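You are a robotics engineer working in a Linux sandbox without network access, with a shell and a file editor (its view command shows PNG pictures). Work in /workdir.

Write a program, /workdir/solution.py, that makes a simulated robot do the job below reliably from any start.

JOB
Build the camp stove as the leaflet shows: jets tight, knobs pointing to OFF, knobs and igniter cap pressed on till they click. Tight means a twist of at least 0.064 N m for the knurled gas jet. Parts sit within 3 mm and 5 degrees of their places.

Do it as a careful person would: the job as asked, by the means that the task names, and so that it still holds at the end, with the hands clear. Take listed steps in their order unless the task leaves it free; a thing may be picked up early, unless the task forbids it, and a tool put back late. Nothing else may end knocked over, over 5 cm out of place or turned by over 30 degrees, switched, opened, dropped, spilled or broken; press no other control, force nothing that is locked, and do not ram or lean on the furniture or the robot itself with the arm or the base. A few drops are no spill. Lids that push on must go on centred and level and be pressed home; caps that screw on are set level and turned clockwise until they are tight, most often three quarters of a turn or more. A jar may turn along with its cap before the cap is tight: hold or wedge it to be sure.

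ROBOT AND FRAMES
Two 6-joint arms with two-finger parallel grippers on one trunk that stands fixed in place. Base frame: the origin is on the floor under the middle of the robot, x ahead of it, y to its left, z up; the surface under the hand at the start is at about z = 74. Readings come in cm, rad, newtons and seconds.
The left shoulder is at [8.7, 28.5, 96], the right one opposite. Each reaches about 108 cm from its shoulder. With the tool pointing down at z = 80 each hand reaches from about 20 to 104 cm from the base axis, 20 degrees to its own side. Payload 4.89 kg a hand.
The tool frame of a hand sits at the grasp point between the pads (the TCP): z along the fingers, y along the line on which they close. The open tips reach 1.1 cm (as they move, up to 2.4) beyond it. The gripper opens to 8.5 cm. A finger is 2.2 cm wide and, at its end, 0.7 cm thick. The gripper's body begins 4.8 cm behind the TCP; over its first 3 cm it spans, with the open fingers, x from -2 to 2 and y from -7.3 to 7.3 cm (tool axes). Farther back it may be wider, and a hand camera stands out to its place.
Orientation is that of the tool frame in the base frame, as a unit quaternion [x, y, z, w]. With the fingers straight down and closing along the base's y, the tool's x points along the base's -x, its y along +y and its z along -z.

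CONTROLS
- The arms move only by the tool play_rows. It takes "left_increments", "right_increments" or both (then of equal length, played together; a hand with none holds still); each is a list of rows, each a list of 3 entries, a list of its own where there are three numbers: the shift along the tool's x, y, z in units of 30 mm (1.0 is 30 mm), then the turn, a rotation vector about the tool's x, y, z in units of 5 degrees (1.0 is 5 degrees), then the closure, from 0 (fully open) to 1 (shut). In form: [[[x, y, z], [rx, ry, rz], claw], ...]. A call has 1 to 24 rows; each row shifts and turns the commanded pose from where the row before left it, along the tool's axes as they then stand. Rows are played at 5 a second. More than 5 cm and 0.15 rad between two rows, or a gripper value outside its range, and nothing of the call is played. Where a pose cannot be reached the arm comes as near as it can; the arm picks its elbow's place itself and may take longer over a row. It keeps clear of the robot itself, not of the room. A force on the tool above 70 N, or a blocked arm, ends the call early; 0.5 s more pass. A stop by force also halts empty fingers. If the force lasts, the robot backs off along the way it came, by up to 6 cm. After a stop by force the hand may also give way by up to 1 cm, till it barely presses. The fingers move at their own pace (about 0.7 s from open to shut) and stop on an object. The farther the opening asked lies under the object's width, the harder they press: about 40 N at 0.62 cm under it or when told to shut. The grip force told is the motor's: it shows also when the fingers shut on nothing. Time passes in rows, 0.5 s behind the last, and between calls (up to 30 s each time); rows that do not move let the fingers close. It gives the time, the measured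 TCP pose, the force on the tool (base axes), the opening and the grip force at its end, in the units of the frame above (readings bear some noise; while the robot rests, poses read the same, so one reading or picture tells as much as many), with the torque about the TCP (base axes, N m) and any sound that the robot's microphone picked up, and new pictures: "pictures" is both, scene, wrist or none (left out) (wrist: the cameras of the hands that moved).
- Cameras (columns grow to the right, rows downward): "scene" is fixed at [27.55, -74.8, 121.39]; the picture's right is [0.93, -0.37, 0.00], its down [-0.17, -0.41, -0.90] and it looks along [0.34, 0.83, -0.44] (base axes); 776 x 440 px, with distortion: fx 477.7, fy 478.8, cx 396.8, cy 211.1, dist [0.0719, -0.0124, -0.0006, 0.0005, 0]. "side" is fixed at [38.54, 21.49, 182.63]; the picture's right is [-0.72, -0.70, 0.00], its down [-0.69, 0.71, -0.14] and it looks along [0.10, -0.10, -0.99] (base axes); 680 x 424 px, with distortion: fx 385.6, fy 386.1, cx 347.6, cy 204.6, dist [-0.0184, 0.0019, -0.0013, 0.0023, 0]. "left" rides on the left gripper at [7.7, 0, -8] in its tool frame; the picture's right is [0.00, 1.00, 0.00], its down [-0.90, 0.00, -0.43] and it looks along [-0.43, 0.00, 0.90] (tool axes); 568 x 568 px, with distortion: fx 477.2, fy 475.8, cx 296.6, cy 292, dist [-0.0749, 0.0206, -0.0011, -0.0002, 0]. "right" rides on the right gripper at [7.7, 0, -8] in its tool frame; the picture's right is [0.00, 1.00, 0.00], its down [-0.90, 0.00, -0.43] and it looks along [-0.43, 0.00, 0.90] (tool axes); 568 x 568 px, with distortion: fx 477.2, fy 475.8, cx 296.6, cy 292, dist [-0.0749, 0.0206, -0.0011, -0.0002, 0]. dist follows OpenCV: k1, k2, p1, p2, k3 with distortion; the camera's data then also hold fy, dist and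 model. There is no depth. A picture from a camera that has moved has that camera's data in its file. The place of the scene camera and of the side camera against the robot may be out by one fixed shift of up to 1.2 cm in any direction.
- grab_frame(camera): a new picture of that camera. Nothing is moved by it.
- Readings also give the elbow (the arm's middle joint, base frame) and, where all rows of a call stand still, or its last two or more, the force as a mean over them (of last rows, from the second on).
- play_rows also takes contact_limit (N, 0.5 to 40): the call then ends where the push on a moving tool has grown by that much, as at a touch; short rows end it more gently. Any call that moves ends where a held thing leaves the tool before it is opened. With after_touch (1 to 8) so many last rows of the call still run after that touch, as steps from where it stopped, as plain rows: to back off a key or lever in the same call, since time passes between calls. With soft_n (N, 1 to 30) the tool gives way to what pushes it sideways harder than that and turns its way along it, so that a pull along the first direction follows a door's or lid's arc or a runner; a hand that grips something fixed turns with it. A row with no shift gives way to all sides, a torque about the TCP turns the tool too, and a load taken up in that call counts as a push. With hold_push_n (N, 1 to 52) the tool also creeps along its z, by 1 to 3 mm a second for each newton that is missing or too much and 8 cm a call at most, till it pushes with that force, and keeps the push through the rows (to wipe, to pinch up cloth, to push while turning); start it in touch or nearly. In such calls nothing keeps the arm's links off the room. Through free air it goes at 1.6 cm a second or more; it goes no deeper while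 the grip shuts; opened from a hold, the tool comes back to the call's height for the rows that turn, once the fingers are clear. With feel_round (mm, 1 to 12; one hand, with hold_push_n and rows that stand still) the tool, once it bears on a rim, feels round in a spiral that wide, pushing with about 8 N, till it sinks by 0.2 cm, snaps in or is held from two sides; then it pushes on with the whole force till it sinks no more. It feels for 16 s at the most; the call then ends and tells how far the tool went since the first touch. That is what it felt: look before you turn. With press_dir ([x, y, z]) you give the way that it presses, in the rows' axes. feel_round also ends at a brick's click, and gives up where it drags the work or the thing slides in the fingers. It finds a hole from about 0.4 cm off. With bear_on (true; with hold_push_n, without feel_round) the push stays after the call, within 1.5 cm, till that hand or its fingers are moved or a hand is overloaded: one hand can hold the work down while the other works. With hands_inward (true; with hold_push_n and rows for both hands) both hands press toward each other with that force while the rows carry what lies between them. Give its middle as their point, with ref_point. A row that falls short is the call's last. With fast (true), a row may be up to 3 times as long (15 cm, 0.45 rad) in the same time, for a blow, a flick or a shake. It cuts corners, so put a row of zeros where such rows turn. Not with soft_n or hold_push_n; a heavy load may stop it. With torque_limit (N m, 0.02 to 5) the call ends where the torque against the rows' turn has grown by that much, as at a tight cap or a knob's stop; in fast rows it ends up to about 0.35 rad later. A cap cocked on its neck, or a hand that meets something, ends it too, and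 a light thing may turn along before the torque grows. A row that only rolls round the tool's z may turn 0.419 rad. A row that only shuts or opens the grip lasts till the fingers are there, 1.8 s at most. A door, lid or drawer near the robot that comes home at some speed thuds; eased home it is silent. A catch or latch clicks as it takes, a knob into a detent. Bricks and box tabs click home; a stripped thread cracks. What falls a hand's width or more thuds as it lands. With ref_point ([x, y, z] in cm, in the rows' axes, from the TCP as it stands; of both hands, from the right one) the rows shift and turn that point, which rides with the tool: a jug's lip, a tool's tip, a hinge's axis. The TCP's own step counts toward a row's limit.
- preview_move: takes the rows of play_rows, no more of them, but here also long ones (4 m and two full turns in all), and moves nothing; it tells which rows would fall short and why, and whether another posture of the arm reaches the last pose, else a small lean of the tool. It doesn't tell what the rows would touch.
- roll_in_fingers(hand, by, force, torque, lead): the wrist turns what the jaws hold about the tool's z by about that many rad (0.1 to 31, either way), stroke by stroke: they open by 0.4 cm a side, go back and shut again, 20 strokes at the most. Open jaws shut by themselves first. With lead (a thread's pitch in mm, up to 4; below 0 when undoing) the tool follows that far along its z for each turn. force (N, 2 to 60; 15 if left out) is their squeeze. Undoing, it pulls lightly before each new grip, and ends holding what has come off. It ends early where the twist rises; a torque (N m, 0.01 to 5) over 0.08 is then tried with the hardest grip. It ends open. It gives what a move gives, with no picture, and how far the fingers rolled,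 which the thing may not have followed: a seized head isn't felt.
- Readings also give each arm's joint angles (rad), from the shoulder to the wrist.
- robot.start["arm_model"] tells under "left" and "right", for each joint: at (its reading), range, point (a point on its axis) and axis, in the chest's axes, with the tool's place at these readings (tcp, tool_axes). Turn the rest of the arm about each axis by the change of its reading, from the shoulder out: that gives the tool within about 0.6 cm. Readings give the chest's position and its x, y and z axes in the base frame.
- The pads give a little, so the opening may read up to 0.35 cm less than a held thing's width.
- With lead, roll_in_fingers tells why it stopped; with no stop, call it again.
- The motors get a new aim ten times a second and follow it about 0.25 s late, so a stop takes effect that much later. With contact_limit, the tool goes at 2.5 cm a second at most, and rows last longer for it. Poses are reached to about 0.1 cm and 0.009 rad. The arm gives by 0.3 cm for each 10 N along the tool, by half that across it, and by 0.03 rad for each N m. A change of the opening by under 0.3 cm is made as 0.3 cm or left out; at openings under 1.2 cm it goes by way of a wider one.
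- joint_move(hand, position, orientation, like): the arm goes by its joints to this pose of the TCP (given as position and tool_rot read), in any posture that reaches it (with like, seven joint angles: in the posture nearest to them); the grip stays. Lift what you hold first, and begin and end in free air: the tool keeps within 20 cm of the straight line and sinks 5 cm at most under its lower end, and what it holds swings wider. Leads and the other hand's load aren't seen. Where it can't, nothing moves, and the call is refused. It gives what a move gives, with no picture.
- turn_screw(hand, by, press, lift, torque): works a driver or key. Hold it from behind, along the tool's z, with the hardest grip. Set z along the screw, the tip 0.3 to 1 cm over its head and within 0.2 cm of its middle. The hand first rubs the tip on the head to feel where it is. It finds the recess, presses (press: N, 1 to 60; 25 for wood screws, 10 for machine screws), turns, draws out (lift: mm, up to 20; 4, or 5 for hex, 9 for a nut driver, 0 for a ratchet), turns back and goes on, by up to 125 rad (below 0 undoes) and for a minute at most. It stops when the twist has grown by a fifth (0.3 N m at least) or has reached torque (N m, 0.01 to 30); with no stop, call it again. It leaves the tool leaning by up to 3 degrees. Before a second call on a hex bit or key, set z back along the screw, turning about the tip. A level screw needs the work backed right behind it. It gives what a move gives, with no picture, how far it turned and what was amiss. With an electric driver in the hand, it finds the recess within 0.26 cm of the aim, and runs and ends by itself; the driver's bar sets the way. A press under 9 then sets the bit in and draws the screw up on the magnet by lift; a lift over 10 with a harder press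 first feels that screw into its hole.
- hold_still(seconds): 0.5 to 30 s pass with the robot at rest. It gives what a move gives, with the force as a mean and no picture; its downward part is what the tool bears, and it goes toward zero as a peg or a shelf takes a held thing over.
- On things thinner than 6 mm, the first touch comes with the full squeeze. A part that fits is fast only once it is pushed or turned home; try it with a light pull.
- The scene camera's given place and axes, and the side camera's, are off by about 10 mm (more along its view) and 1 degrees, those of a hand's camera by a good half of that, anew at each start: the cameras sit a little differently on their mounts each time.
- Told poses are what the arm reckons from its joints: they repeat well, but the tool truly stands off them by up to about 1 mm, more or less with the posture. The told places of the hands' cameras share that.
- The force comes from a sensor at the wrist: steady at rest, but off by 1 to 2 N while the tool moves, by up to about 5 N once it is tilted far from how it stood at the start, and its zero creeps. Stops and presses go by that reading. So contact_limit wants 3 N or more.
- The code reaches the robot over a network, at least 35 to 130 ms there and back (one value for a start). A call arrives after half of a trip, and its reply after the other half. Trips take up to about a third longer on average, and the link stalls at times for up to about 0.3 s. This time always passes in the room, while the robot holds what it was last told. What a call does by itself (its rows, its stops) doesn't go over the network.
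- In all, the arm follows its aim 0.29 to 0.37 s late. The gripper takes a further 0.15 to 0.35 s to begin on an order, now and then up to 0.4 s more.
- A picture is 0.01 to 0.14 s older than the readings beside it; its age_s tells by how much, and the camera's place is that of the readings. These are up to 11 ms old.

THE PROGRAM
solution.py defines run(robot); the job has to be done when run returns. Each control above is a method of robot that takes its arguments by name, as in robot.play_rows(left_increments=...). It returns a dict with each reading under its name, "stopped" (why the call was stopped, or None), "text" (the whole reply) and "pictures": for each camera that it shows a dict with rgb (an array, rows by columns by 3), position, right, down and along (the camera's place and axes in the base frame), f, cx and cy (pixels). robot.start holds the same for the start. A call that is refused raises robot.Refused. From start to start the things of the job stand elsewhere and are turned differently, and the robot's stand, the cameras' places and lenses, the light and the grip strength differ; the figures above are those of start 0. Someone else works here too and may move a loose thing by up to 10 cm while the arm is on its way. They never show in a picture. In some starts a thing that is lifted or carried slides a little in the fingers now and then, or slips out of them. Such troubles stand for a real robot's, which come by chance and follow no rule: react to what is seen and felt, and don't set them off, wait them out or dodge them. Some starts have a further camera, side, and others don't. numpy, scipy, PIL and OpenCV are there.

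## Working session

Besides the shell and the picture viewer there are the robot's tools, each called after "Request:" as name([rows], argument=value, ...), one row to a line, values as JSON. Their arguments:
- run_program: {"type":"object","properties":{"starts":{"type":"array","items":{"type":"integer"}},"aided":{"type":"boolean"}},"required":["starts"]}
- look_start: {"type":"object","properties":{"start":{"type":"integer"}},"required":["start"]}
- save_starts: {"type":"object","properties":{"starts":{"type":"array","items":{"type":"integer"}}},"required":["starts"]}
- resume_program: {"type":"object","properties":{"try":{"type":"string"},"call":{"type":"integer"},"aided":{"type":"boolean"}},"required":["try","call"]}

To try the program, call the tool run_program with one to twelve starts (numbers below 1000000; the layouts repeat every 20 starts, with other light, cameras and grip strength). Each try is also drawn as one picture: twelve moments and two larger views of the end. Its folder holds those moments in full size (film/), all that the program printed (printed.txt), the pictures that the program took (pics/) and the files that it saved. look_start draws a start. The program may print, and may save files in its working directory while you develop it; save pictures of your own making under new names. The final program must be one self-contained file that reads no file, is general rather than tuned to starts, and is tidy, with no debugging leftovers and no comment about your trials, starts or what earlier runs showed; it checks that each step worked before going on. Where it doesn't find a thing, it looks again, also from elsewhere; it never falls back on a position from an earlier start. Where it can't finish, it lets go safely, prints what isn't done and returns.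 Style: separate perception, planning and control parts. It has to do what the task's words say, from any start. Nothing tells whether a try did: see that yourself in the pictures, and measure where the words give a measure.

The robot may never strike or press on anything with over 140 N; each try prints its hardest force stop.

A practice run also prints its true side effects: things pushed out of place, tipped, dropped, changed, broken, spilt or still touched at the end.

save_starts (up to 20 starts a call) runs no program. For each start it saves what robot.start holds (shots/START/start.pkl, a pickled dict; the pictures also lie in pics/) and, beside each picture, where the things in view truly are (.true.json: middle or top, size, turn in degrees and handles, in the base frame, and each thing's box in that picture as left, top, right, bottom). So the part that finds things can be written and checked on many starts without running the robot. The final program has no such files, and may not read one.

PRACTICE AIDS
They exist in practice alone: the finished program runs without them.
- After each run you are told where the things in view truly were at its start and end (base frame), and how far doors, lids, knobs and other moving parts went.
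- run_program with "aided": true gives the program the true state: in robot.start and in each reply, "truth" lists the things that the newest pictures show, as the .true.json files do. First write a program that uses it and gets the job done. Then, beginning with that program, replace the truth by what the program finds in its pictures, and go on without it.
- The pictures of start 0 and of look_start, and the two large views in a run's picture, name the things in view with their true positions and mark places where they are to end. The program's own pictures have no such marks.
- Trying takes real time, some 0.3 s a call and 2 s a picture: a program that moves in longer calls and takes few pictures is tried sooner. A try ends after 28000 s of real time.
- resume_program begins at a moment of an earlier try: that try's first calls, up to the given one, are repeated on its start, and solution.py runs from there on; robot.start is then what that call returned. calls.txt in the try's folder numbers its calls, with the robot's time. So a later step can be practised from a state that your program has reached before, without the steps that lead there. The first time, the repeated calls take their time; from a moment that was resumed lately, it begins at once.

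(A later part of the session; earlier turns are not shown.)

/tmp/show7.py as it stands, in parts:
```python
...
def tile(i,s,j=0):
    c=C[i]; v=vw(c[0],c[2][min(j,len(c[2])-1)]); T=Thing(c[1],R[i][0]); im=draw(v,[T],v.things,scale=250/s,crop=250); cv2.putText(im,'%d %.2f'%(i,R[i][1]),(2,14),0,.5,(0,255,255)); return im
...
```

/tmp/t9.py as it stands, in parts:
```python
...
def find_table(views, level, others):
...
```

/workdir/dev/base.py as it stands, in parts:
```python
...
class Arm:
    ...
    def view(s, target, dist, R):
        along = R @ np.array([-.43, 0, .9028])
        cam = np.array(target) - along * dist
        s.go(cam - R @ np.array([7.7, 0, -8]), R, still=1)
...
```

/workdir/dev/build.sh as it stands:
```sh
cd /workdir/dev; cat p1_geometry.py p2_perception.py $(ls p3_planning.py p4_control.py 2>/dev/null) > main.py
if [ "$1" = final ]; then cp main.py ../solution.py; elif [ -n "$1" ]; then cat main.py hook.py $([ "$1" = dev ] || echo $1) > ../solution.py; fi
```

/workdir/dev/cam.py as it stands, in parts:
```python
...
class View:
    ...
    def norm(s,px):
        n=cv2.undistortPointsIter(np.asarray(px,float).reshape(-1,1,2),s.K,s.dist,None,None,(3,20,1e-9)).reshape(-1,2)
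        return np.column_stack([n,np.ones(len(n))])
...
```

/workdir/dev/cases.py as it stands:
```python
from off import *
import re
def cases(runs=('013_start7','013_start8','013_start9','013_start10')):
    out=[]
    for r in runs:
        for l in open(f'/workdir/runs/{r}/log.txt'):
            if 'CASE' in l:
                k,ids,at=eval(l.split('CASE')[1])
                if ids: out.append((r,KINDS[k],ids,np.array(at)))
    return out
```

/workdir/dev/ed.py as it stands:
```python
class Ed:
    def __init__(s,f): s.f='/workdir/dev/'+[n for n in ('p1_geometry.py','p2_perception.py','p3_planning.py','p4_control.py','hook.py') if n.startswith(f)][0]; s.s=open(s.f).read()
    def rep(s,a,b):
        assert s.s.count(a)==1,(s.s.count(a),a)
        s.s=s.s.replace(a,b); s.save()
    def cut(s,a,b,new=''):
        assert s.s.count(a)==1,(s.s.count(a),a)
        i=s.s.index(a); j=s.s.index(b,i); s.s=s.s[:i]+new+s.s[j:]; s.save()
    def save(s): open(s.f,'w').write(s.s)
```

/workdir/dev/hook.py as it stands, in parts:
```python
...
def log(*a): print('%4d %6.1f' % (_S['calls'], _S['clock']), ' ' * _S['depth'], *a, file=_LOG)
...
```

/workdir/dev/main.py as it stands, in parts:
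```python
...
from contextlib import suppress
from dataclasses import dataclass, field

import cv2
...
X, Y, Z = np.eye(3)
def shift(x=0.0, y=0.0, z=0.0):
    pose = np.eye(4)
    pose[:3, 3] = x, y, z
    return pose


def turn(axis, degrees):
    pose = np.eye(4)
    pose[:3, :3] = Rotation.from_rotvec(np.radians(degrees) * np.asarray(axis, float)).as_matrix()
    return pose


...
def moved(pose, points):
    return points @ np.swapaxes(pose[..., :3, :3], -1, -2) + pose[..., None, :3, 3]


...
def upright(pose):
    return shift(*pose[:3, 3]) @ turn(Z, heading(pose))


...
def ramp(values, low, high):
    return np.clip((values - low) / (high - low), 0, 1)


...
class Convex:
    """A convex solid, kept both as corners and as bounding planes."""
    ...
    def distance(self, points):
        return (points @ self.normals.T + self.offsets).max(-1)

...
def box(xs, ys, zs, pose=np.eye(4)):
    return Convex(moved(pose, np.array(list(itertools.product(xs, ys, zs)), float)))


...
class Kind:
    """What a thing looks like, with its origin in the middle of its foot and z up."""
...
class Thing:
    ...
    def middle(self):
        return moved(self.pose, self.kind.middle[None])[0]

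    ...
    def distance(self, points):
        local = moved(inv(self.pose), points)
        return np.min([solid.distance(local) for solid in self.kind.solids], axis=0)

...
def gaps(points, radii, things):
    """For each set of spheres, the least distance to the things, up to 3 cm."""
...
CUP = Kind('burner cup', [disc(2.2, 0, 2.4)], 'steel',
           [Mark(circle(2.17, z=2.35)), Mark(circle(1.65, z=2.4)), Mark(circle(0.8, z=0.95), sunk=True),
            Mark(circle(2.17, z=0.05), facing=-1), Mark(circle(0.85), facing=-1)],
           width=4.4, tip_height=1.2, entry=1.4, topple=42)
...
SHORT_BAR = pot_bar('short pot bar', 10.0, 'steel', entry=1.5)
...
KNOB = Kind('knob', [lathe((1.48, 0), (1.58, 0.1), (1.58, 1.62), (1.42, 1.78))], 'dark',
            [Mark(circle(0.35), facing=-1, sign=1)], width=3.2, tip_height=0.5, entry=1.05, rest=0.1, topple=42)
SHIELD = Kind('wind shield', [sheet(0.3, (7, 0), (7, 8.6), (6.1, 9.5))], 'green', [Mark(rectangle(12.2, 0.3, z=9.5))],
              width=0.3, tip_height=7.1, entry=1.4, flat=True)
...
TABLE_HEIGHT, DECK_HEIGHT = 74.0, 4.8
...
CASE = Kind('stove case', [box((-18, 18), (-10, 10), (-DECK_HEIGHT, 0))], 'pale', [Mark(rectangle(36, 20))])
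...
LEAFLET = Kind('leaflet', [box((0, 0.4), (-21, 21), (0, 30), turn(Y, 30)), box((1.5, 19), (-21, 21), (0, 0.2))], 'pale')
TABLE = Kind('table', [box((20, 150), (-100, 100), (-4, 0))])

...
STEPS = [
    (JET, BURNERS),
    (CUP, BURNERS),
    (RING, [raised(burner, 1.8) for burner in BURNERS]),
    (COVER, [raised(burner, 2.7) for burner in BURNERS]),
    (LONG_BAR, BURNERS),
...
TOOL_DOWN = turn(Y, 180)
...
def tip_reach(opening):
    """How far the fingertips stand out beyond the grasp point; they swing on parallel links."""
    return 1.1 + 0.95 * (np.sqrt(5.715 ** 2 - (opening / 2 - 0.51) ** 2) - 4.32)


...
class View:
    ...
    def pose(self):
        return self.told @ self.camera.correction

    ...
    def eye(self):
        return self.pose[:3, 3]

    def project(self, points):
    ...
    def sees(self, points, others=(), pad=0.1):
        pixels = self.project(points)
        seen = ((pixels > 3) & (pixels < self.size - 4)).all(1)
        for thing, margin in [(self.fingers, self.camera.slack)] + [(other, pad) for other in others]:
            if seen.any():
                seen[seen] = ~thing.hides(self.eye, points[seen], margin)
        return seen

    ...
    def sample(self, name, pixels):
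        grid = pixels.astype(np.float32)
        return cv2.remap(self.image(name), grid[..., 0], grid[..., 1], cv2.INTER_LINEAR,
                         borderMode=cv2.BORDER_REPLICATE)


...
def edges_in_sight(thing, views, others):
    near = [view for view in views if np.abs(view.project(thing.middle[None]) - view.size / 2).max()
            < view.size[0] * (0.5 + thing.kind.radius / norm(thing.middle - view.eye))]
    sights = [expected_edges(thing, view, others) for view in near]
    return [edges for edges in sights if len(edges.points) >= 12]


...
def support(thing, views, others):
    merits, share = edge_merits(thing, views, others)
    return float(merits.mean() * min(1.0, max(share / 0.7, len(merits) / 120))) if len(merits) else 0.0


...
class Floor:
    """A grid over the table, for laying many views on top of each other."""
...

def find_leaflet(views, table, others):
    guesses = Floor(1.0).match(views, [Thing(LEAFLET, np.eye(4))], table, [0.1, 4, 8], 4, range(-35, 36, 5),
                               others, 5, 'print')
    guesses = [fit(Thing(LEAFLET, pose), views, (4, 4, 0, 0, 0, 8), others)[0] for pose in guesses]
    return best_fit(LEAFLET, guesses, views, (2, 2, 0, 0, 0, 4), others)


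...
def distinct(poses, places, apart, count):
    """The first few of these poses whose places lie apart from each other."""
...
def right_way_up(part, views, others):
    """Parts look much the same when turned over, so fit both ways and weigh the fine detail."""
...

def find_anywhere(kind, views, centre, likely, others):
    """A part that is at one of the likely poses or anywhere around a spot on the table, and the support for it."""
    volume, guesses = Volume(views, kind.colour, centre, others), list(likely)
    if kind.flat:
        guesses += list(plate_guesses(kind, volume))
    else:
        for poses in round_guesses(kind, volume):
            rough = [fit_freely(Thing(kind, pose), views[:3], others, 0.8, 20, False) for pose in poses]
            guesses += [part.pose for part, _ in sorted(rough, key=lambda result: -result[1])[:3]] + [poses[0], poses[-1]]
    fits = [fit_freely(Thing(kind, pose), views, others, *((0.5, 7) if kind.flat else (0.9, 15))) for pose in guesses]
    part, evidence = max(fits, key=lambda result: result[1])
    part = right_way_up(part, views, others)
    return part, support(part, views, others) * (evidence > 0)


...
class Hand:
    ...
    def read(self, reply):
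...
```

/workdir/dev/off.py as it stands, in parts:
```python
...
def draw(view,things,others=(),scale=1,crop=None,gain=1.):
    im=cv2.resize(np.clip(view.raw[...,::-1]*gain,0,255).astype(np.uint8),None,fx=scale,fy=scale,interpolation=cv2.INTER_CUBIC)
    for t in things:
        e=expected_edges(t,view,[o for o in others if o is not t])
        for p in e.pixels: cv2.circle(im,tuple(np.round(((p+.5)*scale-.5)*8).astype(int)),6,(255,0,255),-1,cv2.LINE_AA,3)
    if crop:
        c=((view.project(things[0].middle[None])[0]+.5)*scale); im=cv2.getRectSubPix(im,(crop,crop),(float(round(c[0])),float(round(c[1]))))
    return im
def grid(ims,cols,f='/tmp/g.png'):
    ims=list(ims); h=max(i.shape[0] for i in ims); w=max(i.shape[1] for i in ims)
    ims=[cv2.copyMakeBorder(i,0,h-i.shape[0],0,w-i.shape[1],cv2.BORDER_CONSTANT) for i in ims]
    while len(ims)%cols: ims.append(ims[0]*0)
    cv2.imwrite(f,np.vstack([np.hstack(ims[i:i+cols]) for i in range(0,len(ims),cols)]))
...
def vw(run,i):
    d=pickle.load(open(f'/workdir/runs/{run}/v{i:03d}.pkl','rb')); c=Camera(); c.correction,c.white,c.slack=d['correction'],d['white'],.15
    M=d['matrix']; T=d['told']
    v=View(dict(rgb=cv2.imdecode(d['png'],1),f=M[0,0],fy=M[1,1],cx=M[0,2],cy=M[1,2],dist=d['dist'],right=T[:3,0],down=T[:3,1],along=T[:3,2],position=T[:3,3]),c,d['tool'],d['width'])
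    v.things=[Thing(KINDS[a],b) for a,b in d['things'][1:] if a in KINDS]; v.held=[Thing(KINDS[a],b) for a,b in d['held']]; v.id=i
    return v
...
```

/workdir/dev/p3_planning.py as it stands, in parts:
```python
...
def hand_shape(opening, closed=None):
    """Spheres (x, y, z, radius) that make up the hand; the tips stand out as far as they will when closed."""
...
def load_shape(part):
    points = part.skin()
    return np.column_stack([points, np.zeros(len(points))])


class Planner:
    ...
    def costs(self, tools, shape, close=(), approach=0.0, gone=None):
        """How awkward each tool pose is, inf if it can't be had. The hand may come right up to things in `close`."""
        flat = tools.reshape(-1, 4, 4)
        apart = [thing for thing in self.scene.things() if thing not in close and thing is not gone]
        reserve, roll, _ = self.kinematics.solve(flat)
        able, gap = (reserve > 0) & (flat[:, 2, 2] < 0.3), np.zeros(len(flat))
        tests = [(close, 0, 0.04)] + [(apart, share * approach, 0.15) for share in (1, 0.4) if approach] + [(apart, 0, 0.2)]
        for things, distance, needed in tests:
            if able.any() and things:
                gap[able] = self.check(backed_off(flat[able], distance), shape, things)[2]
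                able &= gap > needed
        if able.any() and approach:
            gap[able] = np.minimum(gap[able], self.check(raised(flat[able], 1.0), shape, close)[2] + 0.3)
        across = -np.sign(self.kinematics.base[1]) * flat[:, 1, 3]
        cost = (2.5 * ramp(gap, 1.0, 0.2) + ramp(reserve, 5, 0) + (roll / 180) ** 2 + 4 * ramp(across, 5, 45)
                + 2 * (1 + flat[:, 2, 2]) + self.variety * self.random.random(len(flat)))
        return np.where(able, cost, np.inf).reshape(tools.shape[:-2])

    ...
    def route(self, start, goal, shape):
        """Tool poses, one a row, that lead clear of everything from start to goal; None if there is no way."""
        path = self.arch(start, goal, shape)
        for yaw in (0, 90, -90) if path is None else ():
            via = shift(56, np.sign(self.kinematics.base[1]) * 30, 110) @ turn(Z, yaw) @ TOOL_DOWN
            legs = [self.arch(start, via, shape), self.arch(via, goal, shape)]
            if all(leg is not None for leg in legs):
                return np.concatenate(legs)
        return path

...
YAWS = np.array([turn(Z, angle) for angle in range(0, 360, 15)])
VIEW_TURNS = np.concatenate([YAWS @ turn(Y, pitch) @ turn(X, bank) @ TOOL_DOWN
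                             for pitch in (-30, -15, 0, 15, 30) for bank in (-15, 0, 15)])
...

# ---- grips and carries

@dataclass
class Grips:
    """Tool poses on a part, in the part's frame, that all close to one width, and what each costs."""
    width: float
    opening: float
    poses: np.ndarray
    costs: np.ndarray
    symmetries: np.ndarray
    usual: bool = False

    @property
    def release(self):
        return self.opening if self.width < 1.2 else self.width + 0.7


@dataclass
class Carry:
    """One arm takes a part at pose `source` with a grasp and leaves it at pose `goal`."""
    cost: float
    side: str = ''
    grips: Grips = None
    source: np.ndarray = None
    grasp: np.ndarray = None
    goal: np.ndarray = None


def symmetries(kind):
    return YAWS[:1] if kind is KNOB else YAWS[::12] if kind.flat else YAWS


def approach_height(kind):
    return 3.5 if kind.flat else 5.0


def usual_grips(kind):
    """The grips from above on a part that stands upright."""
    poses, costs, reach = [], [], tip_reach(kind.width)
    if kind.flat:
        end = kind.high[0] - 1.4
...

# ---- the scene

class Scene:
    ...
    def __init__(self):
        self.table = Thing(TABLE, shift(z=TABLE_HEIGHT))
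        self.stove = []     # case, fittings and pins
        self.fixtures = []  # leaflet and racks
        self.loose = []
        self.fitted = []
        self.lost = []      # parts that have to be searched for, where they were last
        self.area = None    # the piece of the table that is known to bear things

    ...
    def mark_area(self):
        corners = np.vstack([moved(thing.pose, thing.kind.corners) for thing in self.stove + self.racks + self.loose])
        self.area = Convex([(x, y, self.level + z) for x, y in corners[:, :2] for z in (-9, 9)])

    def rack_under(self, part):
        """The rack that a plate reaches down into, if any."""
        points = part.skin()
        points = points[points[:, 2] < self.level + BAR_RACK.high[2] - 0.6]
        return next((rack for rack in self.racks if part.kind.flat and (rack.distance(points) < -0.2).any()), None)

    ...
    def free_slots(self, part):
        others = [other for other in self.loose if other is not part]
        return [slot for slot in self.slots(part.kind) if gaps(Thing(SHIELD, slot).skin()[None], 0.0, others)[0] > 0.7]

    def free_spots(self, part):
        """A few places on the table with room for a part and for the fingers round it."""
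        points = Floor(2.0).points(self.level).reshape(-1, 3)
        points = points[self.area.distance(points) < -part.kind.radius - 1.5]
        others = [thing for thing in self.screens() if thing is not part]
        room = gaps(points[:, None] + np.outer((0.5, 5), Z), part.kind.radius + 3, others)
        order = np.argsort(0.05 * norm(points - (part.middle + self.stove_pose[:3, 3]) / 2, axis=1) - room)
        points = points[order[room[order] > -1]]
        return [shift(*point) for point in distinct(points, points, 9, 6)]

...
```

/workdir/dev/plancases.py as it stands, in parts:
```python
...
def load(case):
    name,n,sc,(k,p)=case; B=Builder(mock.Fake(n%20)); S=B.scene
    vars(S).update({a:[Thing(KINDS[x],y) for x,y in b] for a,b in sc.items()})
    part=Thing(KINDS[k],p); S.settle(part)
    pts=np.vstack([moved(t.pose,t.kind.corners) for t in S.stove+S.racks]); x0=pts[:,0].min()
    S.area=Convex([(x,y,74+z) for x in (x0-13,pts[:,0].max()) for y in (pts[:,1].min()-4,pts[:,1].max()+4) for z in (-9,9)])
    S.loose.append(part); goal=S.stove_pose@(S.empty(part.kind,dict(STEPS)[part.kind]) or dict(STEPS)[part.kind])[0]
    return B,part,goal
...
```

```bash
cd /workdir; cat > /tmp/t10.py <<'EOF'
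import sys; sys.path.insert(0,'/workdir/dev')
from cases import *
C=cases(); R={}
for f in ('/tmp/r0.pkl','/tmp/r1.pkl'): R.update(pickle.load(open(f,'rb')))
def fill(part,views,others):
    k=part.kind; s=k.solids[0].corners; pts=moved(part.pose,s.mean(0)+np.outer((.3,.55,.8),np.ones(3))[:,None]*(s-s.mean(0))).reshape(-1,3)
    v=np.concatenate([view.sample(k.colour,view.project(pts[None]))[0][view.sees(pts,others)] for view in views]); return v.mean() if len(v) else 0
def context(i):
    r,kind,ids,at=C[i]; V=[vw(r,j) for j in ids]
    others=V[0].things+[Thing(C[j][1],p) for j,(p,m) in R.items() if j<i and C[j][0]==r and m>.4]
    return V,others
if sys.argv[1]=='true':
    out={}
    for i in R:
        V,o=context(i); p=Thing(C[i][1],R[i][0]); out.setdefault(p.kind.name,[]).append('%.2f/%.2f'%(R[i][1],fill(p,V,o)))
    for k in out: print(k,*out[k])
else:
    ks=[k for k,_ in STEPS]
    for i in list(R)[int(sys.argv[1])::4][:14]:
        V,o=context(i); o.append(Thing(C[i][1],R[i][0])); S=[t for t in o if t.kind is CASE][0].pose; res=[]
        for kind in [SHIELD,ks[i%8],ks[(i+4)%8]]:
            p,m=find_anywhere(kind,V,np.r_[C[i][3][:2],74],[S@s for s in dict(STEPS)[kind]],o); res.append('%s %.2f/%.2f'%(kind.name.split()[-1],m,fill(p,V,o))+(' %s'%p.middle.round() if m>.3 else ''))
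        print(i,*res,flush=True)
EOF
export OMP_NUM_THREADS=1; python /tmp/t10.py true; (timeout 500 python /tmp/t10.py 0 > /tmp/a.txt &  timeout 500 python /tmp/t10.py 1 > /tmp/b.txt; wait); cat /tmp/a.txt /tmp/b.txt
```

```text
gas jet 0.63/0.91 0.62/0.92 0.64/0.96 0.59/0.99 0.66/0.88 0.54/0.98 0.64/0.97 0.55/0.93
burner cup 0.62/0.78 0.66/0.77 0.61/0.84 0.62/0.78
flame ring 0.61/0.63 0.64/0.64 0.56/0.59 0.61/0.60
burner cover 0.70/1.00 0.56/1.00 0.47/1.00 0.54/1.00
long pot bar 0.63/1.00 0.57/0.88 0.68/0.94 0.66/1.00
short pot bar 0.47/0.67 0.45/0.96 0.52/0.90 0.53/0.94 0.58/0.73 0.49/0.93 0.52/0.90 0.49/0.54
igniter cap 0.74/1.00 0.56/1.00 0.64/1.00 0.80/1.00
knob 0.60/0.82 0.69/0.86 0.59/0.81 0.56/0.95 0.67/0.84 0.66/0.84 0.58/0.83 0.00/1.00
wind shield 0.64/0.99 0.63/0.91 0.66/1.00 0.47/0.74 0.61/0.99 0.49/0.96 0.62/1.00 0.65/0.98 0.62/1.00 0.66/1.00 0.62/0.99 0.60/0.97 0.61/0.97 0.61/1.00 0.62/0.84 0.43/0.97
0 shield 0.00/0.00 jet 0.64/0.91 [57. 14. 80.] bar 0.25/0.55
4 shield 0.33/0.97 [ 75. -28.  84.] bar 0.00/0.00 jet 0.61/0.75 [ 45. -26.  75.]
8 shield 0.00/0.00 jet 0.43/0.91 [63.  9. 80.] bar 0.00/0.58
12 shield 0.67/0.79 [ 74. -35.  79.] bar 0.21/1.00 jet 0.00/0.00
16 shield 0.30/0.88 jet 0.00/0.00 bar 0.00/0.00
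20 shield 0.31/0.26 [67. 21. 77.] bar 0.26/0.56 jet 0.00/0.00
24 shield 0.28/0.41 jet 0.00/0.00 bar 0.48/0.99 [71.  9. 82.]
28 shield 0.50/0.97 [79.  9. 84.] bar 0.00/0.83 jet 0.00/0.00
32 shield 0.29/0.56 jet 0.00/0.00 bar 0.00/1.00
36 shield 0.32/0.14 [81. 25. 85.] bar 0.00/0.00 jet 0.00/0.00
40 shield 0.27/0.05 jet 0.42/0.97 [73. -6. 80.] bar 0.19/0.94
44 shield 0.35/0.21 [90. -1. 83.] bar 0.29/0.72 jet 0.00/0.00
48 shield 0.00/0.00 jet 0.00/0.00 bar 0.00/0.00
52 shield 0.36/0.78 [76. 29. 81.] bar 0.32/0.84 [77. 29. 84.] jet 0.00/0.00
1 shield 0.31/0.72 [ 60. -19.  79.] cup 0.00/0.00 bar 0.00/0.00
5 shield 0.00/0.00 bar 0.00/0.37 cup 0.59/0.71 [77. 13. 75.]
9 shield 0.31/0.43 [52.  7. 85.] cup 0.31/0.00 [64.  8. 81.] bar 0.42/0.81 [64. -8. 82.]
13 shield 0.58/1.00 [ 74. -38.  79.] bar 0.49/0.97 [64. -8. 82.] cup 0.32/0.97 [ 91. -18.  76.]
17 shield 0.33/0.35 [ 69. -17.  83.] cup 0.32/0.97 [ 86. -21.  76.] bar 0.28/0.98
21 shield 0.27/0.01 bar 0.00/0.93 cup 0.29/0.91
25 shield 0.28/0.03 cup 0.67/0.97 [ 59. -22.  75.] bar 0.00/0.00
29 shield 0.59/0.97 [ 82. -14.  78.] bar 0.33/0.98 [ 90. -31.  77.] cup 0.66/0.95 [ 59. -21.  75.]
33 shield 0.53/0.21 [ 90. -25.  80.] cup 0.47/1.00 [ 96. -13.  75.] bar 0.30/0.95
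37 shield 0.46/0.21 [102.  11.  81.] bar 0.44/0.99 [98.  5. 77.] cup 0.39/0.96 [ 97. -10.  76.]
41 shield 0.60/0.96 [ 90. -22.  79.] cup 0.34/0.99 [ 97. -11.  76.] bar 0.33/0.84 [82. -1. 82.]
45 shield 0.27/0.34 bar 0.29/0.86 cup 0.00/0.91
49 shield 0.56/0.99 [ 86. -18.  79.] cup 0.00/0.00 bar 0.00/0.98
53 shield 0.26/0.06 bar 0.31/0.89 [64. 11. 82.] cup 0.00/0.00
```

```bash
cd /workdir; grep -h ANYWHERE runs/016*/log.txt runs/014*/log.txt | awk '{print $4"_"$5, $NF}' | sed 's/_v[0-9-]*//' | sort | awk '{a[$1]=a[$1]" "$2} END{for(k in a) print k, a[k]}'
```

```text
gas_jet  m0.53 m0.66
burner_cup  m0.45 m0.45 m0.48 m0.49 m0.53 m0.54 m0.56 m0.58 m0.59 m0.60 m0.65 m0.67
wind_shield  m0.48 m0.56 m0.58 m0.60 m0.62 m0.63
burner_cover  m0.37 m0.40 m0.41 m0.41 m0.42 m0.42 m0.44 m0.44 m0.45 m0.46 m0.48 m0.49 m0.49 m0.50 m0.50 m0.50 m0.50 m0.51 m0.51 m0.52 m0.53 m0.56 m0.56 m0.60 m0.60 m0.62
long_pot  m0.50 m0.51 m0.53 m0.53 m0.54 m0.54 m0.54 m0.54 m0.54 m0.54 m0.55 m0.55 m0.55 m0.56 m0.56 m0.57 m0.57 m0.57 m0.57 m0.58 m0.58 m0.58 m0.58 m0.58 m0.58 m0.58 m0.58 m0.58 m0.58 m0.59 m0.59 m0.59 m0.59 m0.60 m0.60 m0.60 m0.62 m0.62 m0.62 m0.63 m0.63 m0.63 m0.63 m0.64 m0.64 m0.65
knob  m0.44 m0.52
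```

```bash
cd /workdir; cat > /tmp/t11.py <<'EOF'
exec(open('/tmp/t10.py').read().split("if sys.argv[1]")[0])
ims=[]
for i,kind in ((33,CUP),(37,SHORT_BAR),(41,SHIELD)):
    V,o=context(i); o.append(Thing(C[i][1],R[i][0])); S=[t for t in o if t.kind is CASE][0].pose
    p,m=find_anywhere(kind,V,np.r_[C[i][3][:2],74],[S@s for s in dict(STEPS)[kind]],o)
    E=sorted(edges_in_sight(p,V,o),key=lambda e:-len(e.points)); print(i,m,[(len(e.points),round(e.share,2)) for e in E],[t.pose[:3,3] for t in o if t.kind is LEAFLET])
    ims+=[draw(e.view,[p]+[t for t in o if t.kind is LEAFLET],o,.7) for e in (E+E)[:2]]
grid(ims,3)
EOF
python /tmp/t11.py
```

```text
33 0.4746531371014402 [(59, np.float64(0.49)), (28, np.float64(0.48)), (27, np.float64(0.49)), (25, np.float64(0.45))] [array([99.56,  5.99, 74.  ])]
37 0.43998257254731743 [(56, np.float64(1.0)), (54, np.float64(1.0)), (44, np.float64(1.0)), (40, np.float64(1.0))] [array([99.56,  5.99, 74.  ])]
41 0.595070351149232 [(133, np.float64(0.75)), (113, np.float64(0.78))] [array([99.56,  5.99, 74.  ])]
```

View /tmp/g.png

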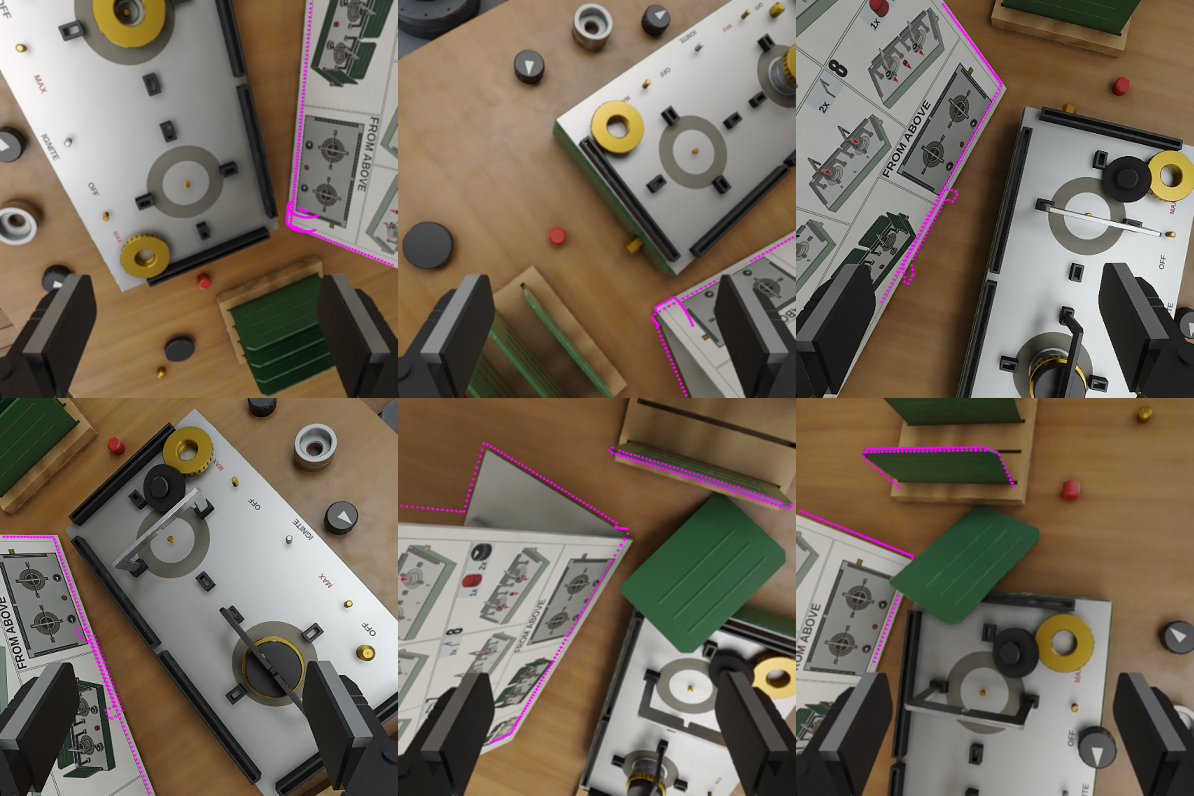

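```bash
cd /workdir/dev; cp p3_planning.py /tmp/p3_old.py; cp p4_control.py /tmp/p4_old.py; cat > /tmp/e1.py <<'EOF'
import sys; sys.path.insert(0,'/workdir/dev')
from ed import Ed
e=Ed('p1')
e.rep("TABLE = Kind('table', [box((20, 150), (-100, 100), (-4, 0))])","TABLE = Kind('table', [box((0, 130), (-100, 100), (-20, 0))])   # its origin is on the front edge")
e.rep("from dataclasses import dataclass, field\n","from dataclasses import dataclass, field, replace\nfrom functools import cache\n")
e.rep('''def turn(axis, degrees):''','''def shifts(vectors):
    poses = np.tile(np.eye(4), (len(vectors), 1, 1))
    poses[:, :3, 3] = vectors
    return poses


def turn(axis, degrees):''')
e=Ed('p2')
e.rep('''def find_leaflet(''','''def find_table(views, table, others):
    """The table's front edge: the straight line in front of all things along which the light steps up most."""
    floor = Floor(0.25, (24, 70), (-45, 45))
    points = floor.points(table)
    total, count = np.zeros((2,) + points.shape[:2])
    for view in views:
        seen = view.sees(points.reshape(-1, 3), others, 0.5).reshape(total.shape)
        light = np.log(view.sample('rgb', view.project(points)).mean(2) + 10)
        total += seen * np.clip(gaussian_filter1d(light, 2, axis=0, order=1), -0.05, 0.05)
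        count += seen
    steps, xs, ys = total / np.maximum(count, 1), floor.grid[:, 0, 0], floor.grid[0, :, 1]
    things = np.vstack([moved(thing.pose, thing.kind.corners) for thing in others])

    def merit(edge):
        rows = np.searchsorted(xs, edge[0, 3] - ys * edge[1, 0] / edge[0, 0]).clip(0, len(xs) - 1)
        return steps[rows, np.arange(len(ys))].mean() - (moved(inv(edge), things)[:, 0].min() < -0.5)

    return max((shift(x, 0, table) @ turn(Z, yaw) for x in xs for yaw in np.arange(-8, 8.1, 0.5)), key=merit)


def find_leaflet(''')
e.rep('''    points = part.skin()
    inside =''','''    points = part.skin() if part.kind.flat else moved(part.pose, part.kind.solids[0].corners)
    inside =''')
e.rep('''def find_anywhere(''','''def plausible(part, views, others):
    """Whether a fitted model rests on something and is filled with its colour."""
    corners = moved(part.pose, part.kind.solids[0].corners)
    points = np.vstack([corners + share * (corners.mean(0) - corners) for share in (0.2, 0.45, 0.7)])
    colours = np.concatenate([view.sample(part.kind.colour, view.project(points[None]))[0, view.sees(points, others)]
                              for view in views] + [[0]])
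    skin = part.skin()
    return colours.mean() > 0.4 and min(gaps(skin[None], 0.0, others)[0], skin[:, 2].min() - TABLE_HEIGHT) < 0.8


def find_anywhere(''')
e.rep('''    part, evidence = max(fits, key=lambda result: result[1])
    part = right_way_up(part, views, others)
    return part, support(part, views, others) * (evidence > 0)''','''    for part, evidence in sorted(fits, key=lambda result: -result[1]):
        if evidence > 0 and plausible(part, views, others):
            part = right_way_up(part, views, others)
            return part, support(part, views, others)
    return None, 0.0''')
e=Ed('p3')
e.rep("tests = [(close, 0, 0.04)] + [(apart, share * approach, 0.15) for share in (1, 0.4) if approach] + [(apart, 0, 0.2)]",
"""on_the_way = [(close, approach, 0.04), (apart, approach, 0.15), (apart, 0.4 * approach, 0.15)] if approach else []
        tests = [(close, 0, 0.04)] + on_the_way + [(apart, 0, 0.2)]""")
e.rep("via = shift(56,","via = shift(60,")
e.cut('# ---- grips and carries','# ---- the scene','''# ---- grips and carries

HOPELESS = 40.0   # the cost of leaving a part where no way on is known


@dataclass
class Grips:
    """Tool poses on a part, in the part's frame, that all close to one width, and what each costs."""
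    width: float
    opening: float
    poses: np.ndarray
    ways: np.ndarray        # for each grip, the tool poses that the open fingers go through before they shut
    costs: np.ndarray
    symmetries: np.ndarray
    usual: bool = False

    @property
    def release(self):
        return self.opening if self.width < 1.2 else self.width + 0.7

    def only(self, chosen):
        return replace(self, poses=self.poses[chosen], ways=self.ways[chosen], costs=self.costs[chosen])

    def fitting(self, kind):
        """Those in which the open hand doesn't run into the part itself."""
        shape = hand_shape(self.opening, self.width)
        return self.only(gaps(moved(self.ways[:, 0], shape[:, :3]), shape[:, 3], [Thing(kind, np.eye(4))]) > 0.04)


@dataclass
class Carry:
    """One arm goes along `way`, takes a part with a grasp and leaves it at pose `goal`."""
    cost: float
    side: str = ''
    grips: Grips = None
    way: np.ndarray = None
    grasp: np.ndarray = None
    goal: np.ndarray = None


@dataclass
class Drag:
    """One arm sets its shut fingertips on a part at pose `tool` and slides it by the vector `way`."""
    cost: float
    side: str = ''
    tool: np.ndarray = None
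    way: np.ndarray = None


def symmetries(kind):
    return YAWS[:1] if kind is KNOB else YAWS[::12] if kind.flat else YAWS


def approach_height(kind):
    return 3.5 if kind.flat else 5.0


@cache
def usual_grips(kind):
    """The grips from above on a part that stands upright."""
    poses, costs, reach = [], [], tip_reach(kind.width)
    if kind.flat:
        end = kind.high[0] - 1.4
        for along, tilt in itertools.product((0, -2, 2, -end, end), range(-60, 61, 15)):
            poses.append(shift(along, 0, kind.tip_height + 1) @ turn(Y, tilt) @ TOOL_DOWN @ shift(z=1 - reach))
            costs.append(abs(tilt) / 12 + 0.3 * abs(along))
    else:
        for yaw, tilt in itertools.product(YAWS if kind is KNOB else YAWS[:1], range(-36, 37, 12)):
            inset = max(0.45, 1.1 - abs(tilt) / 30)
            poses.append(yaw @ shift(z=kind.tip_height + inset * abs(np.sin(np.radians(tilt)))) @ turn(Y, tilt)
                         @ TOOL_DOWN @ shift(np.sign(tilt) * (1.1 - inset), 0, -reach))
            costs.append(abs(tilt) / 6)
    poses, opening = np.array(poses), 2.3 if kind.flat else kind.width + 1.4
    return Grips(kind.width, opening, poses, poses[:, None], np.array(costs), symmetries(kind), True).fitting(kind)


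def hook_grips(kind):
    """For a plate that lies flat and overhangs: one finger goes under an edge and tips it up about the far one."""
    opening, poses, ways, costs = 2.6, [], [], []
    for edge, along, pitch, angle in itertools.product(range(0, 360, 90), (-0.55, 0, 0.55), (-25, 0, 25), (-45, -35, -25, 25, 35, 45)):
        half_length, half_span = (kind.high[0], kind.middle[2])[::-1 if edge % 180 else 1]
        hinge = shift(*kind.middle) @ turn(Y, edge) @ shift(along * half_length, 0, -half_span)
        pads = turn(Y, pitch) @ TOOL_DOWN @ shift(z=1.3 - tip_reach(kind.width))
        poses.append(hinge @ shift(z=2 * half_span) @ pads)
        ways.append([hinge @ turn(X, share * angle) @ shift(z=2 * half_span) @ turn(X, (1 - share) * angle)
                     @ shift(0, (share - 1) * np.sign(angle) * (opening / 2 - 0.5)) @ pads for share in np.linspace(0, 1, 5)])
        costs.append(5 + abs(along) + abs(pitch) / 15 + abs(abs(angle) - 35) / 10)
    return Grips(kind.width, opening, np.array(poses), np.array(ways), np.array(costs), YAWS[:1]).fitting(kind)


@cache
def odd_grips(kind):
    """The sorts of grips for a part that lies in any way."""
    def pinch(width, cost, frames, pitches, spots):
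        """Close along each frame's y, with its origin at each spot (across, from the tips, cost) on the pads."""
        choices = list(itertools.product(frames, pitches, spots))
        poses = np.array([frame @ turn(Y, pitch) @ TOOL_DOWN @ shift(across, 0, depth - tip_reach(width))
                          for frame, pitch, (across, depth, _) in choices])
        costs = np.array([cost + spot[2] + 0.2 * norm(frame[:3, 3] - kind.middle) for frame, _, spot in choices])
        return Grips(width, width + 1.1, poses, poses[:, None], costs, YAWS[::12] if kind.flat else YAWS).fitting(kind)

    all_round, end, top = range(0, 360, 15), kind.high[0], kind.high[2]
    if not kind.flat:
        spots = [(across, depth, abs(across) + 2 * (1 - depth)) for across in (-0.85, 0, 0.85) for depth in (0.25, 0.55, 0.9)]
        waist = shift(z=kind.solids[0].corners[:, 2].mean())
        return [pinch(kind.width, 0, [waist], range(0, 360, 10), spots),
                pinch(top, 3, [shift(z=top / 2) @ turn(Y, 90) @ turn(Z, 90)], (-30, 0, 30), spots)]
    if kind is SHIELD:
        rim = [(x, z) for x in (-5.6, -2.8, 0, 2.8, 5.6) for z in (1.4, 3.6, 5.9, 8.1) if abs(x) > 5 or abs(z - top / 2) > 3]
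        return [pinch(kind.width, 0, [shift(x, 0, z) for x, z in rim], all_round, [(0, 1, 0), (0, 0.1, 2)]), hook_grips(kind)]
    legs = [shift(side * (end - 0.5), 0, z) for side in (-1, 1) for z in (1.6, 3.2)]
    beam = [shift(x, 0, 5.65) for x in (1.4 - end, -1.8, 0, 1.8, end - 1.4)]
    slants, corners = [face + slant for face in (90, 270) for slant in range(-45, 46, 15)], [(-1, 0.1, 1), (0, 0.13, 0), (1, 0.1, 1)]
    return [pinch(kind.width, 0, beam + legs, all_round, [(0, 0.8, 0)]),
            pinch(1.0, 3, [leg @ turn(Z, 90) for leg in legs], slants, corners),
            pinch(1.5, 4, [spot @ turn(Y, 90) @ turn(Z, 90) for spot in beam[1::2]], slants, corners)]


def take_costs(planner, part, grips, poses, close=()):
    """How awkward it is to take a part that lies at each of these poses, with each of the grips."""
    ways, bases = poses[..., None, None, :, :] @ grips.ways, planner.scene.bases()
    costs = planner.costs(ways[..., 0, :, :], hand_shape(grips.opening, grips.width), bases + list(close),
                          approach_height(part.kind), part)
    able = np.isfinite(costs)
    costs[able] += np.where(np.isfinite(planner.costs(ways[able][:, -1], hand_shape(grips.width), bases, gone=part)), 0, np.inf)
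    return costs + grips.costs


def leave_costs(planner, part, grips, grasps, goals):
    return planner.costs(goals[:, None] @ grasps, hand_shape(grips.release, grips.width), planner.scene.bases(),
                         approach_height(part.kind), part)


def plan_carry(planners, part, sorts, choices):
    """The best way for a single arm to take a part and leave it; its cost is inf if there is none.

    choices are sets of goals with their costs, and the first set that can be reached is used.
    """
    takes, best = [], Carry(np.inf)
    for planner, grips in itertools.product(planners, sorts):
        poses = (upright(part.pose) if grips.usual else part.pose) @ grips.symmetries
        costs = take_costs(planner, part, grips, poses, [part])
        able = np.isfinite(costs.min(0))
        if able.any():
            takes.append((planner, grips.only(able), poses[costs.argmin(0)[able]], costs.min(0)[able]))
    for goals, extra in choices if takes else ():
        for planner, grips, poses, costs in takes:
            total = costs + leave_costs(planner, part, grips, grips.poses, goals) + np.reshape(extra, (-1, 1))
            goal, grip = np.unravel_index(total.argmin(), total.shape)
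            if total.min() < best.cost:
                best = Carry(total.min(), planner.side, grips, poses[grip] @ grips.ways[grip], grips.poses[grip], goals[goal])
        if best.side:
            break
    return best


def plan_usual(planners, part, goal):
    return plan_carry(planners, part, [usual_grips(part.kind)], [(goal @ symmetries(part.kind), 0.0)])


def prospects(planners, part, sorts, poses, goals, extra=0.0):
    """For each pose that a part might be left in, the cost of carrying it on from there to one of the goals."""
    least = np.full(len(poses), HOPELESS)
    for planner, grips in itertools.product(planners, sorts):
        leave = (leave_costs(planner, part, grips, grips.poses, goals) + np.reshape(extra, (-1, 1))).min(0)
        able = leave < HOPELESS
        if able.any():
            take = take_costs(planner, part, grips.only(able), poses[:, None] @ grips.symmetries)
            least = np.minimum(least, (take + leave[able]).min((1, 2)))
    return least


def resting(kind, places, yaws, attitudes):
    """Poses in which a part, turned to these attitudes, just touches down in the middle of these places."""
    corners = moved(np.array(attitudes), kind.corners)
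    lows, highs = corners.min(1), corners.max(1)
    attitudes = shifts(-np.column_stack([(lows + highs)[:, :2] / 2, lows[:, 2]])) @ attitudes
    return (np.reshape(places, (-1, 1, 1, 4, 4)) @ yaws[:, None] @ attitudes).reshape(-1, 4, 4)


def upright_goals(planners, part, goal):
    """Where a plate can be stood upright, in its seat or in a rack, with the costs."""
    seats, slots = goal @ YAWS[::12], resting(part.kind, planners[0].scene.free_slots(part), YAWS[::12], [np.eye(4)])
    onward = prospects(planners, part, [usual_grips(part.kind)], slots, seats)
    return np.concatenate([seats, slots]), np.r_[8, 8, onward]


def stopovers(planners, part, goal):
    """Sets of poses in which a part can be left for a new grip, with their costs, the most useful set first."""
    kind, scene = part.kind, planners[0].scene
    spots = scene.free_spots(part)
    if kind.flat:
        goals, costs = upright_goals(planners, part, goal)
        others = np.concatenate([resting(kind, scene.free_slots(part), YAWS[::12], [turn(Y, angle) for angle in (90, 180, 270)]),
                                 resting(kind, [] if kind is SHIELD else spots, YAWS[::2], [turn(X, 90), turn(X, -90)])])
        return [(np.concatenate([goals, others]), np.r_[costs, 4 + prospects(planners, part, odd_grips(kind), others, goals, costs)])]
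    onward = prospects(planners, part, [usual_grips(kind)], spots, goal @ symmetries(kind))
    sets = [resting(kind, spots, YAWS[::2], [turn(Y, angle) for angle in {lean, -lean % 360}])
            for lean in (0, kind.topple / 2, kind.topple, 90, 180)]
    return [(poses, np.repeat(onward, len(poses) // len(spots))) for poses in sets if len(spots)]


def drag_ways(scene, part):
    """Straight ways along which a part can slide on what it lies on, and how cramped it would be after each."""
    floor, skin = Floor(1.0, (-40, 21), (-30, 31)), part.skin()
    ways, others = floor.points(0).reshape(-1, 3), [thing for thing in scene.things() if thing is not part]
    start = norm(ways, axis=1).argmin()
    clear = gaps(ways[:, None] + skin + 0.1 * Z, 0.0, others)
    borne = gaps(ways[:, None] + np.r_[part.middle[:2], skin[:, 2].min() - 0.5], 0.0, others) < 0
    free = ((clear > min(clear[start], 0.2) - 0.1) & (borne >= borne[start])).reshape(floor.grid.shape[:2])
    room = cv2.distanceTransform(free.astype(np.uint8), cv2.DIST_L2, 3).ravel()
    lines = (np.linspace(0, 1, 60)[:, None, None] * ways[:, :2] - floor.grid[0, 0]).round().astype(int)
    outside = scene.area.distance(part.middle + ways)
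    able = free[lines[..., 0], lines[..., 1]].all(0) & (outside <= max(outside[start], 0)) & (norm(ways, axis=1) > 1.5)
    costs = 4 * ramp(room, 5, 1) + 0.08 * norm(ways, axis=1)
    if part.kind is SHIELD:
        overhang = (gaps((ways[:, None] + skin - 1.5 * Z).reshape(-1, 1, 3), 0.0, others) > 0).reshape(len(ways), -1).mean(1)
        costs += 10 * ramp(overhang * (room > 2.5), 0.2, 0)
    order = np.flatnonzero(able)[np.argsort(costs[able])]
    chosen = distinct(order, ways[order], 1.5, 40)
    return ways[chosen], costs[chosen]


def plan_drag(planners, part, goal):
    """How to slide a part to where it is better to take."""
    kind, scene, shape = part.kind, planners[0].scene, hand_shape(0)
    ways, costs = drag_ways(scene, part)
    skin, centre = part.skin(), part.middle
    if kind.flat:
        costs += prospects(planners, part, odd_grips(kind), shifts(ways) @ part.pose, *upright_goals(planners, part, goal))
        centre = skin[norm(skin - centre, axis=1).argmin()]
    offsets = np.array([side * 0.7 + height * Z for side in (0 * X, X, Y, -X, -Y) for height in np.arange(0, 3, 0.2)])
    tools = (shifts(centre + offsets)[:, None] @ VIEW_TURNS[::2] @ shift(z=-tip_reach(0))).reshape(-1, 4, 4)
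    tips = shape[shape[:, 3] == 0, :3]
    tools = tools[np.abs(gaps(moved(tools, tips), 0.0, [part]) + 0.05) < 0.1]
    off_centre = norm(moved(tools, tip_reach(0) * Z[None])[:, 0, :2] - centre[:2], axis=1)
    starts = [planner.costs(tools, shape, scene.bases(), 4.0, part) + 2 * off_centre for planner in planners]
    for index in np.argsort(costs + planners[0].variety * planners[0].random.random(len(costs))):
        for planner, start in sorted(zip(planners, starts), key=lambda option: option[1].min(initial=np.inf)):
            best = np.argsort(start)[:300]
            total = start[best] + sum(planner.costs(shift(*share * ways[index]) @ tools[best], shape, scene.bases(), gone=part)
                                      for share in (0.25, 0.5, 0.75, 1)) / 4
            if np.isfinite(total).any():
                return Drag(costs[index], planner.side, tools[best[total.argmin()]], ways[index])
    return Drag(np.inf)


def plan_rescue(planners, part, goal, slide_first=False):
    """For a part that the usual grips can't bring to its goal: a carry there or to a stopover, or else a drag."""
    carry = plan_carry(planners, part, odd_grips(part.kind), stopovers(planners, part, goal))
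    if (slide_first or carry.cost >= HOPELESS) and not planners[0].scene.rack_under(part):
        drag = plan_drag(planners, part, goal)
        if drag.cost < HOPELESS or not carry.side:
            return drag
    return carry


''')
e.rep("self.table = Thing(TABLE, shift(z=TABLE_HEIGHT))","self.table = Thing(TABLE, shift(20, 0, TABLE_HEIGHT))")
e.rep("        self.area = Convex([(x, y, self.level + z) for x, y in corners[:, :2] for z in (-9, 9)])",
"""        corners = moved(inv(self.table.pose), corners)
        self.area = box((2, corners[:, 0].max()), (corners[:, 1].min(), corners[:, 1].max()), (-30, 30), self.table.pose)""")
e.rep("return [shift(*point) for point in distinct(points, points, 9, 6)]","return shifts(distinct(points, points, 9, 6))")
EOF
python /tmp/e1.py; sh build.sh
```

```text
(no output)
```

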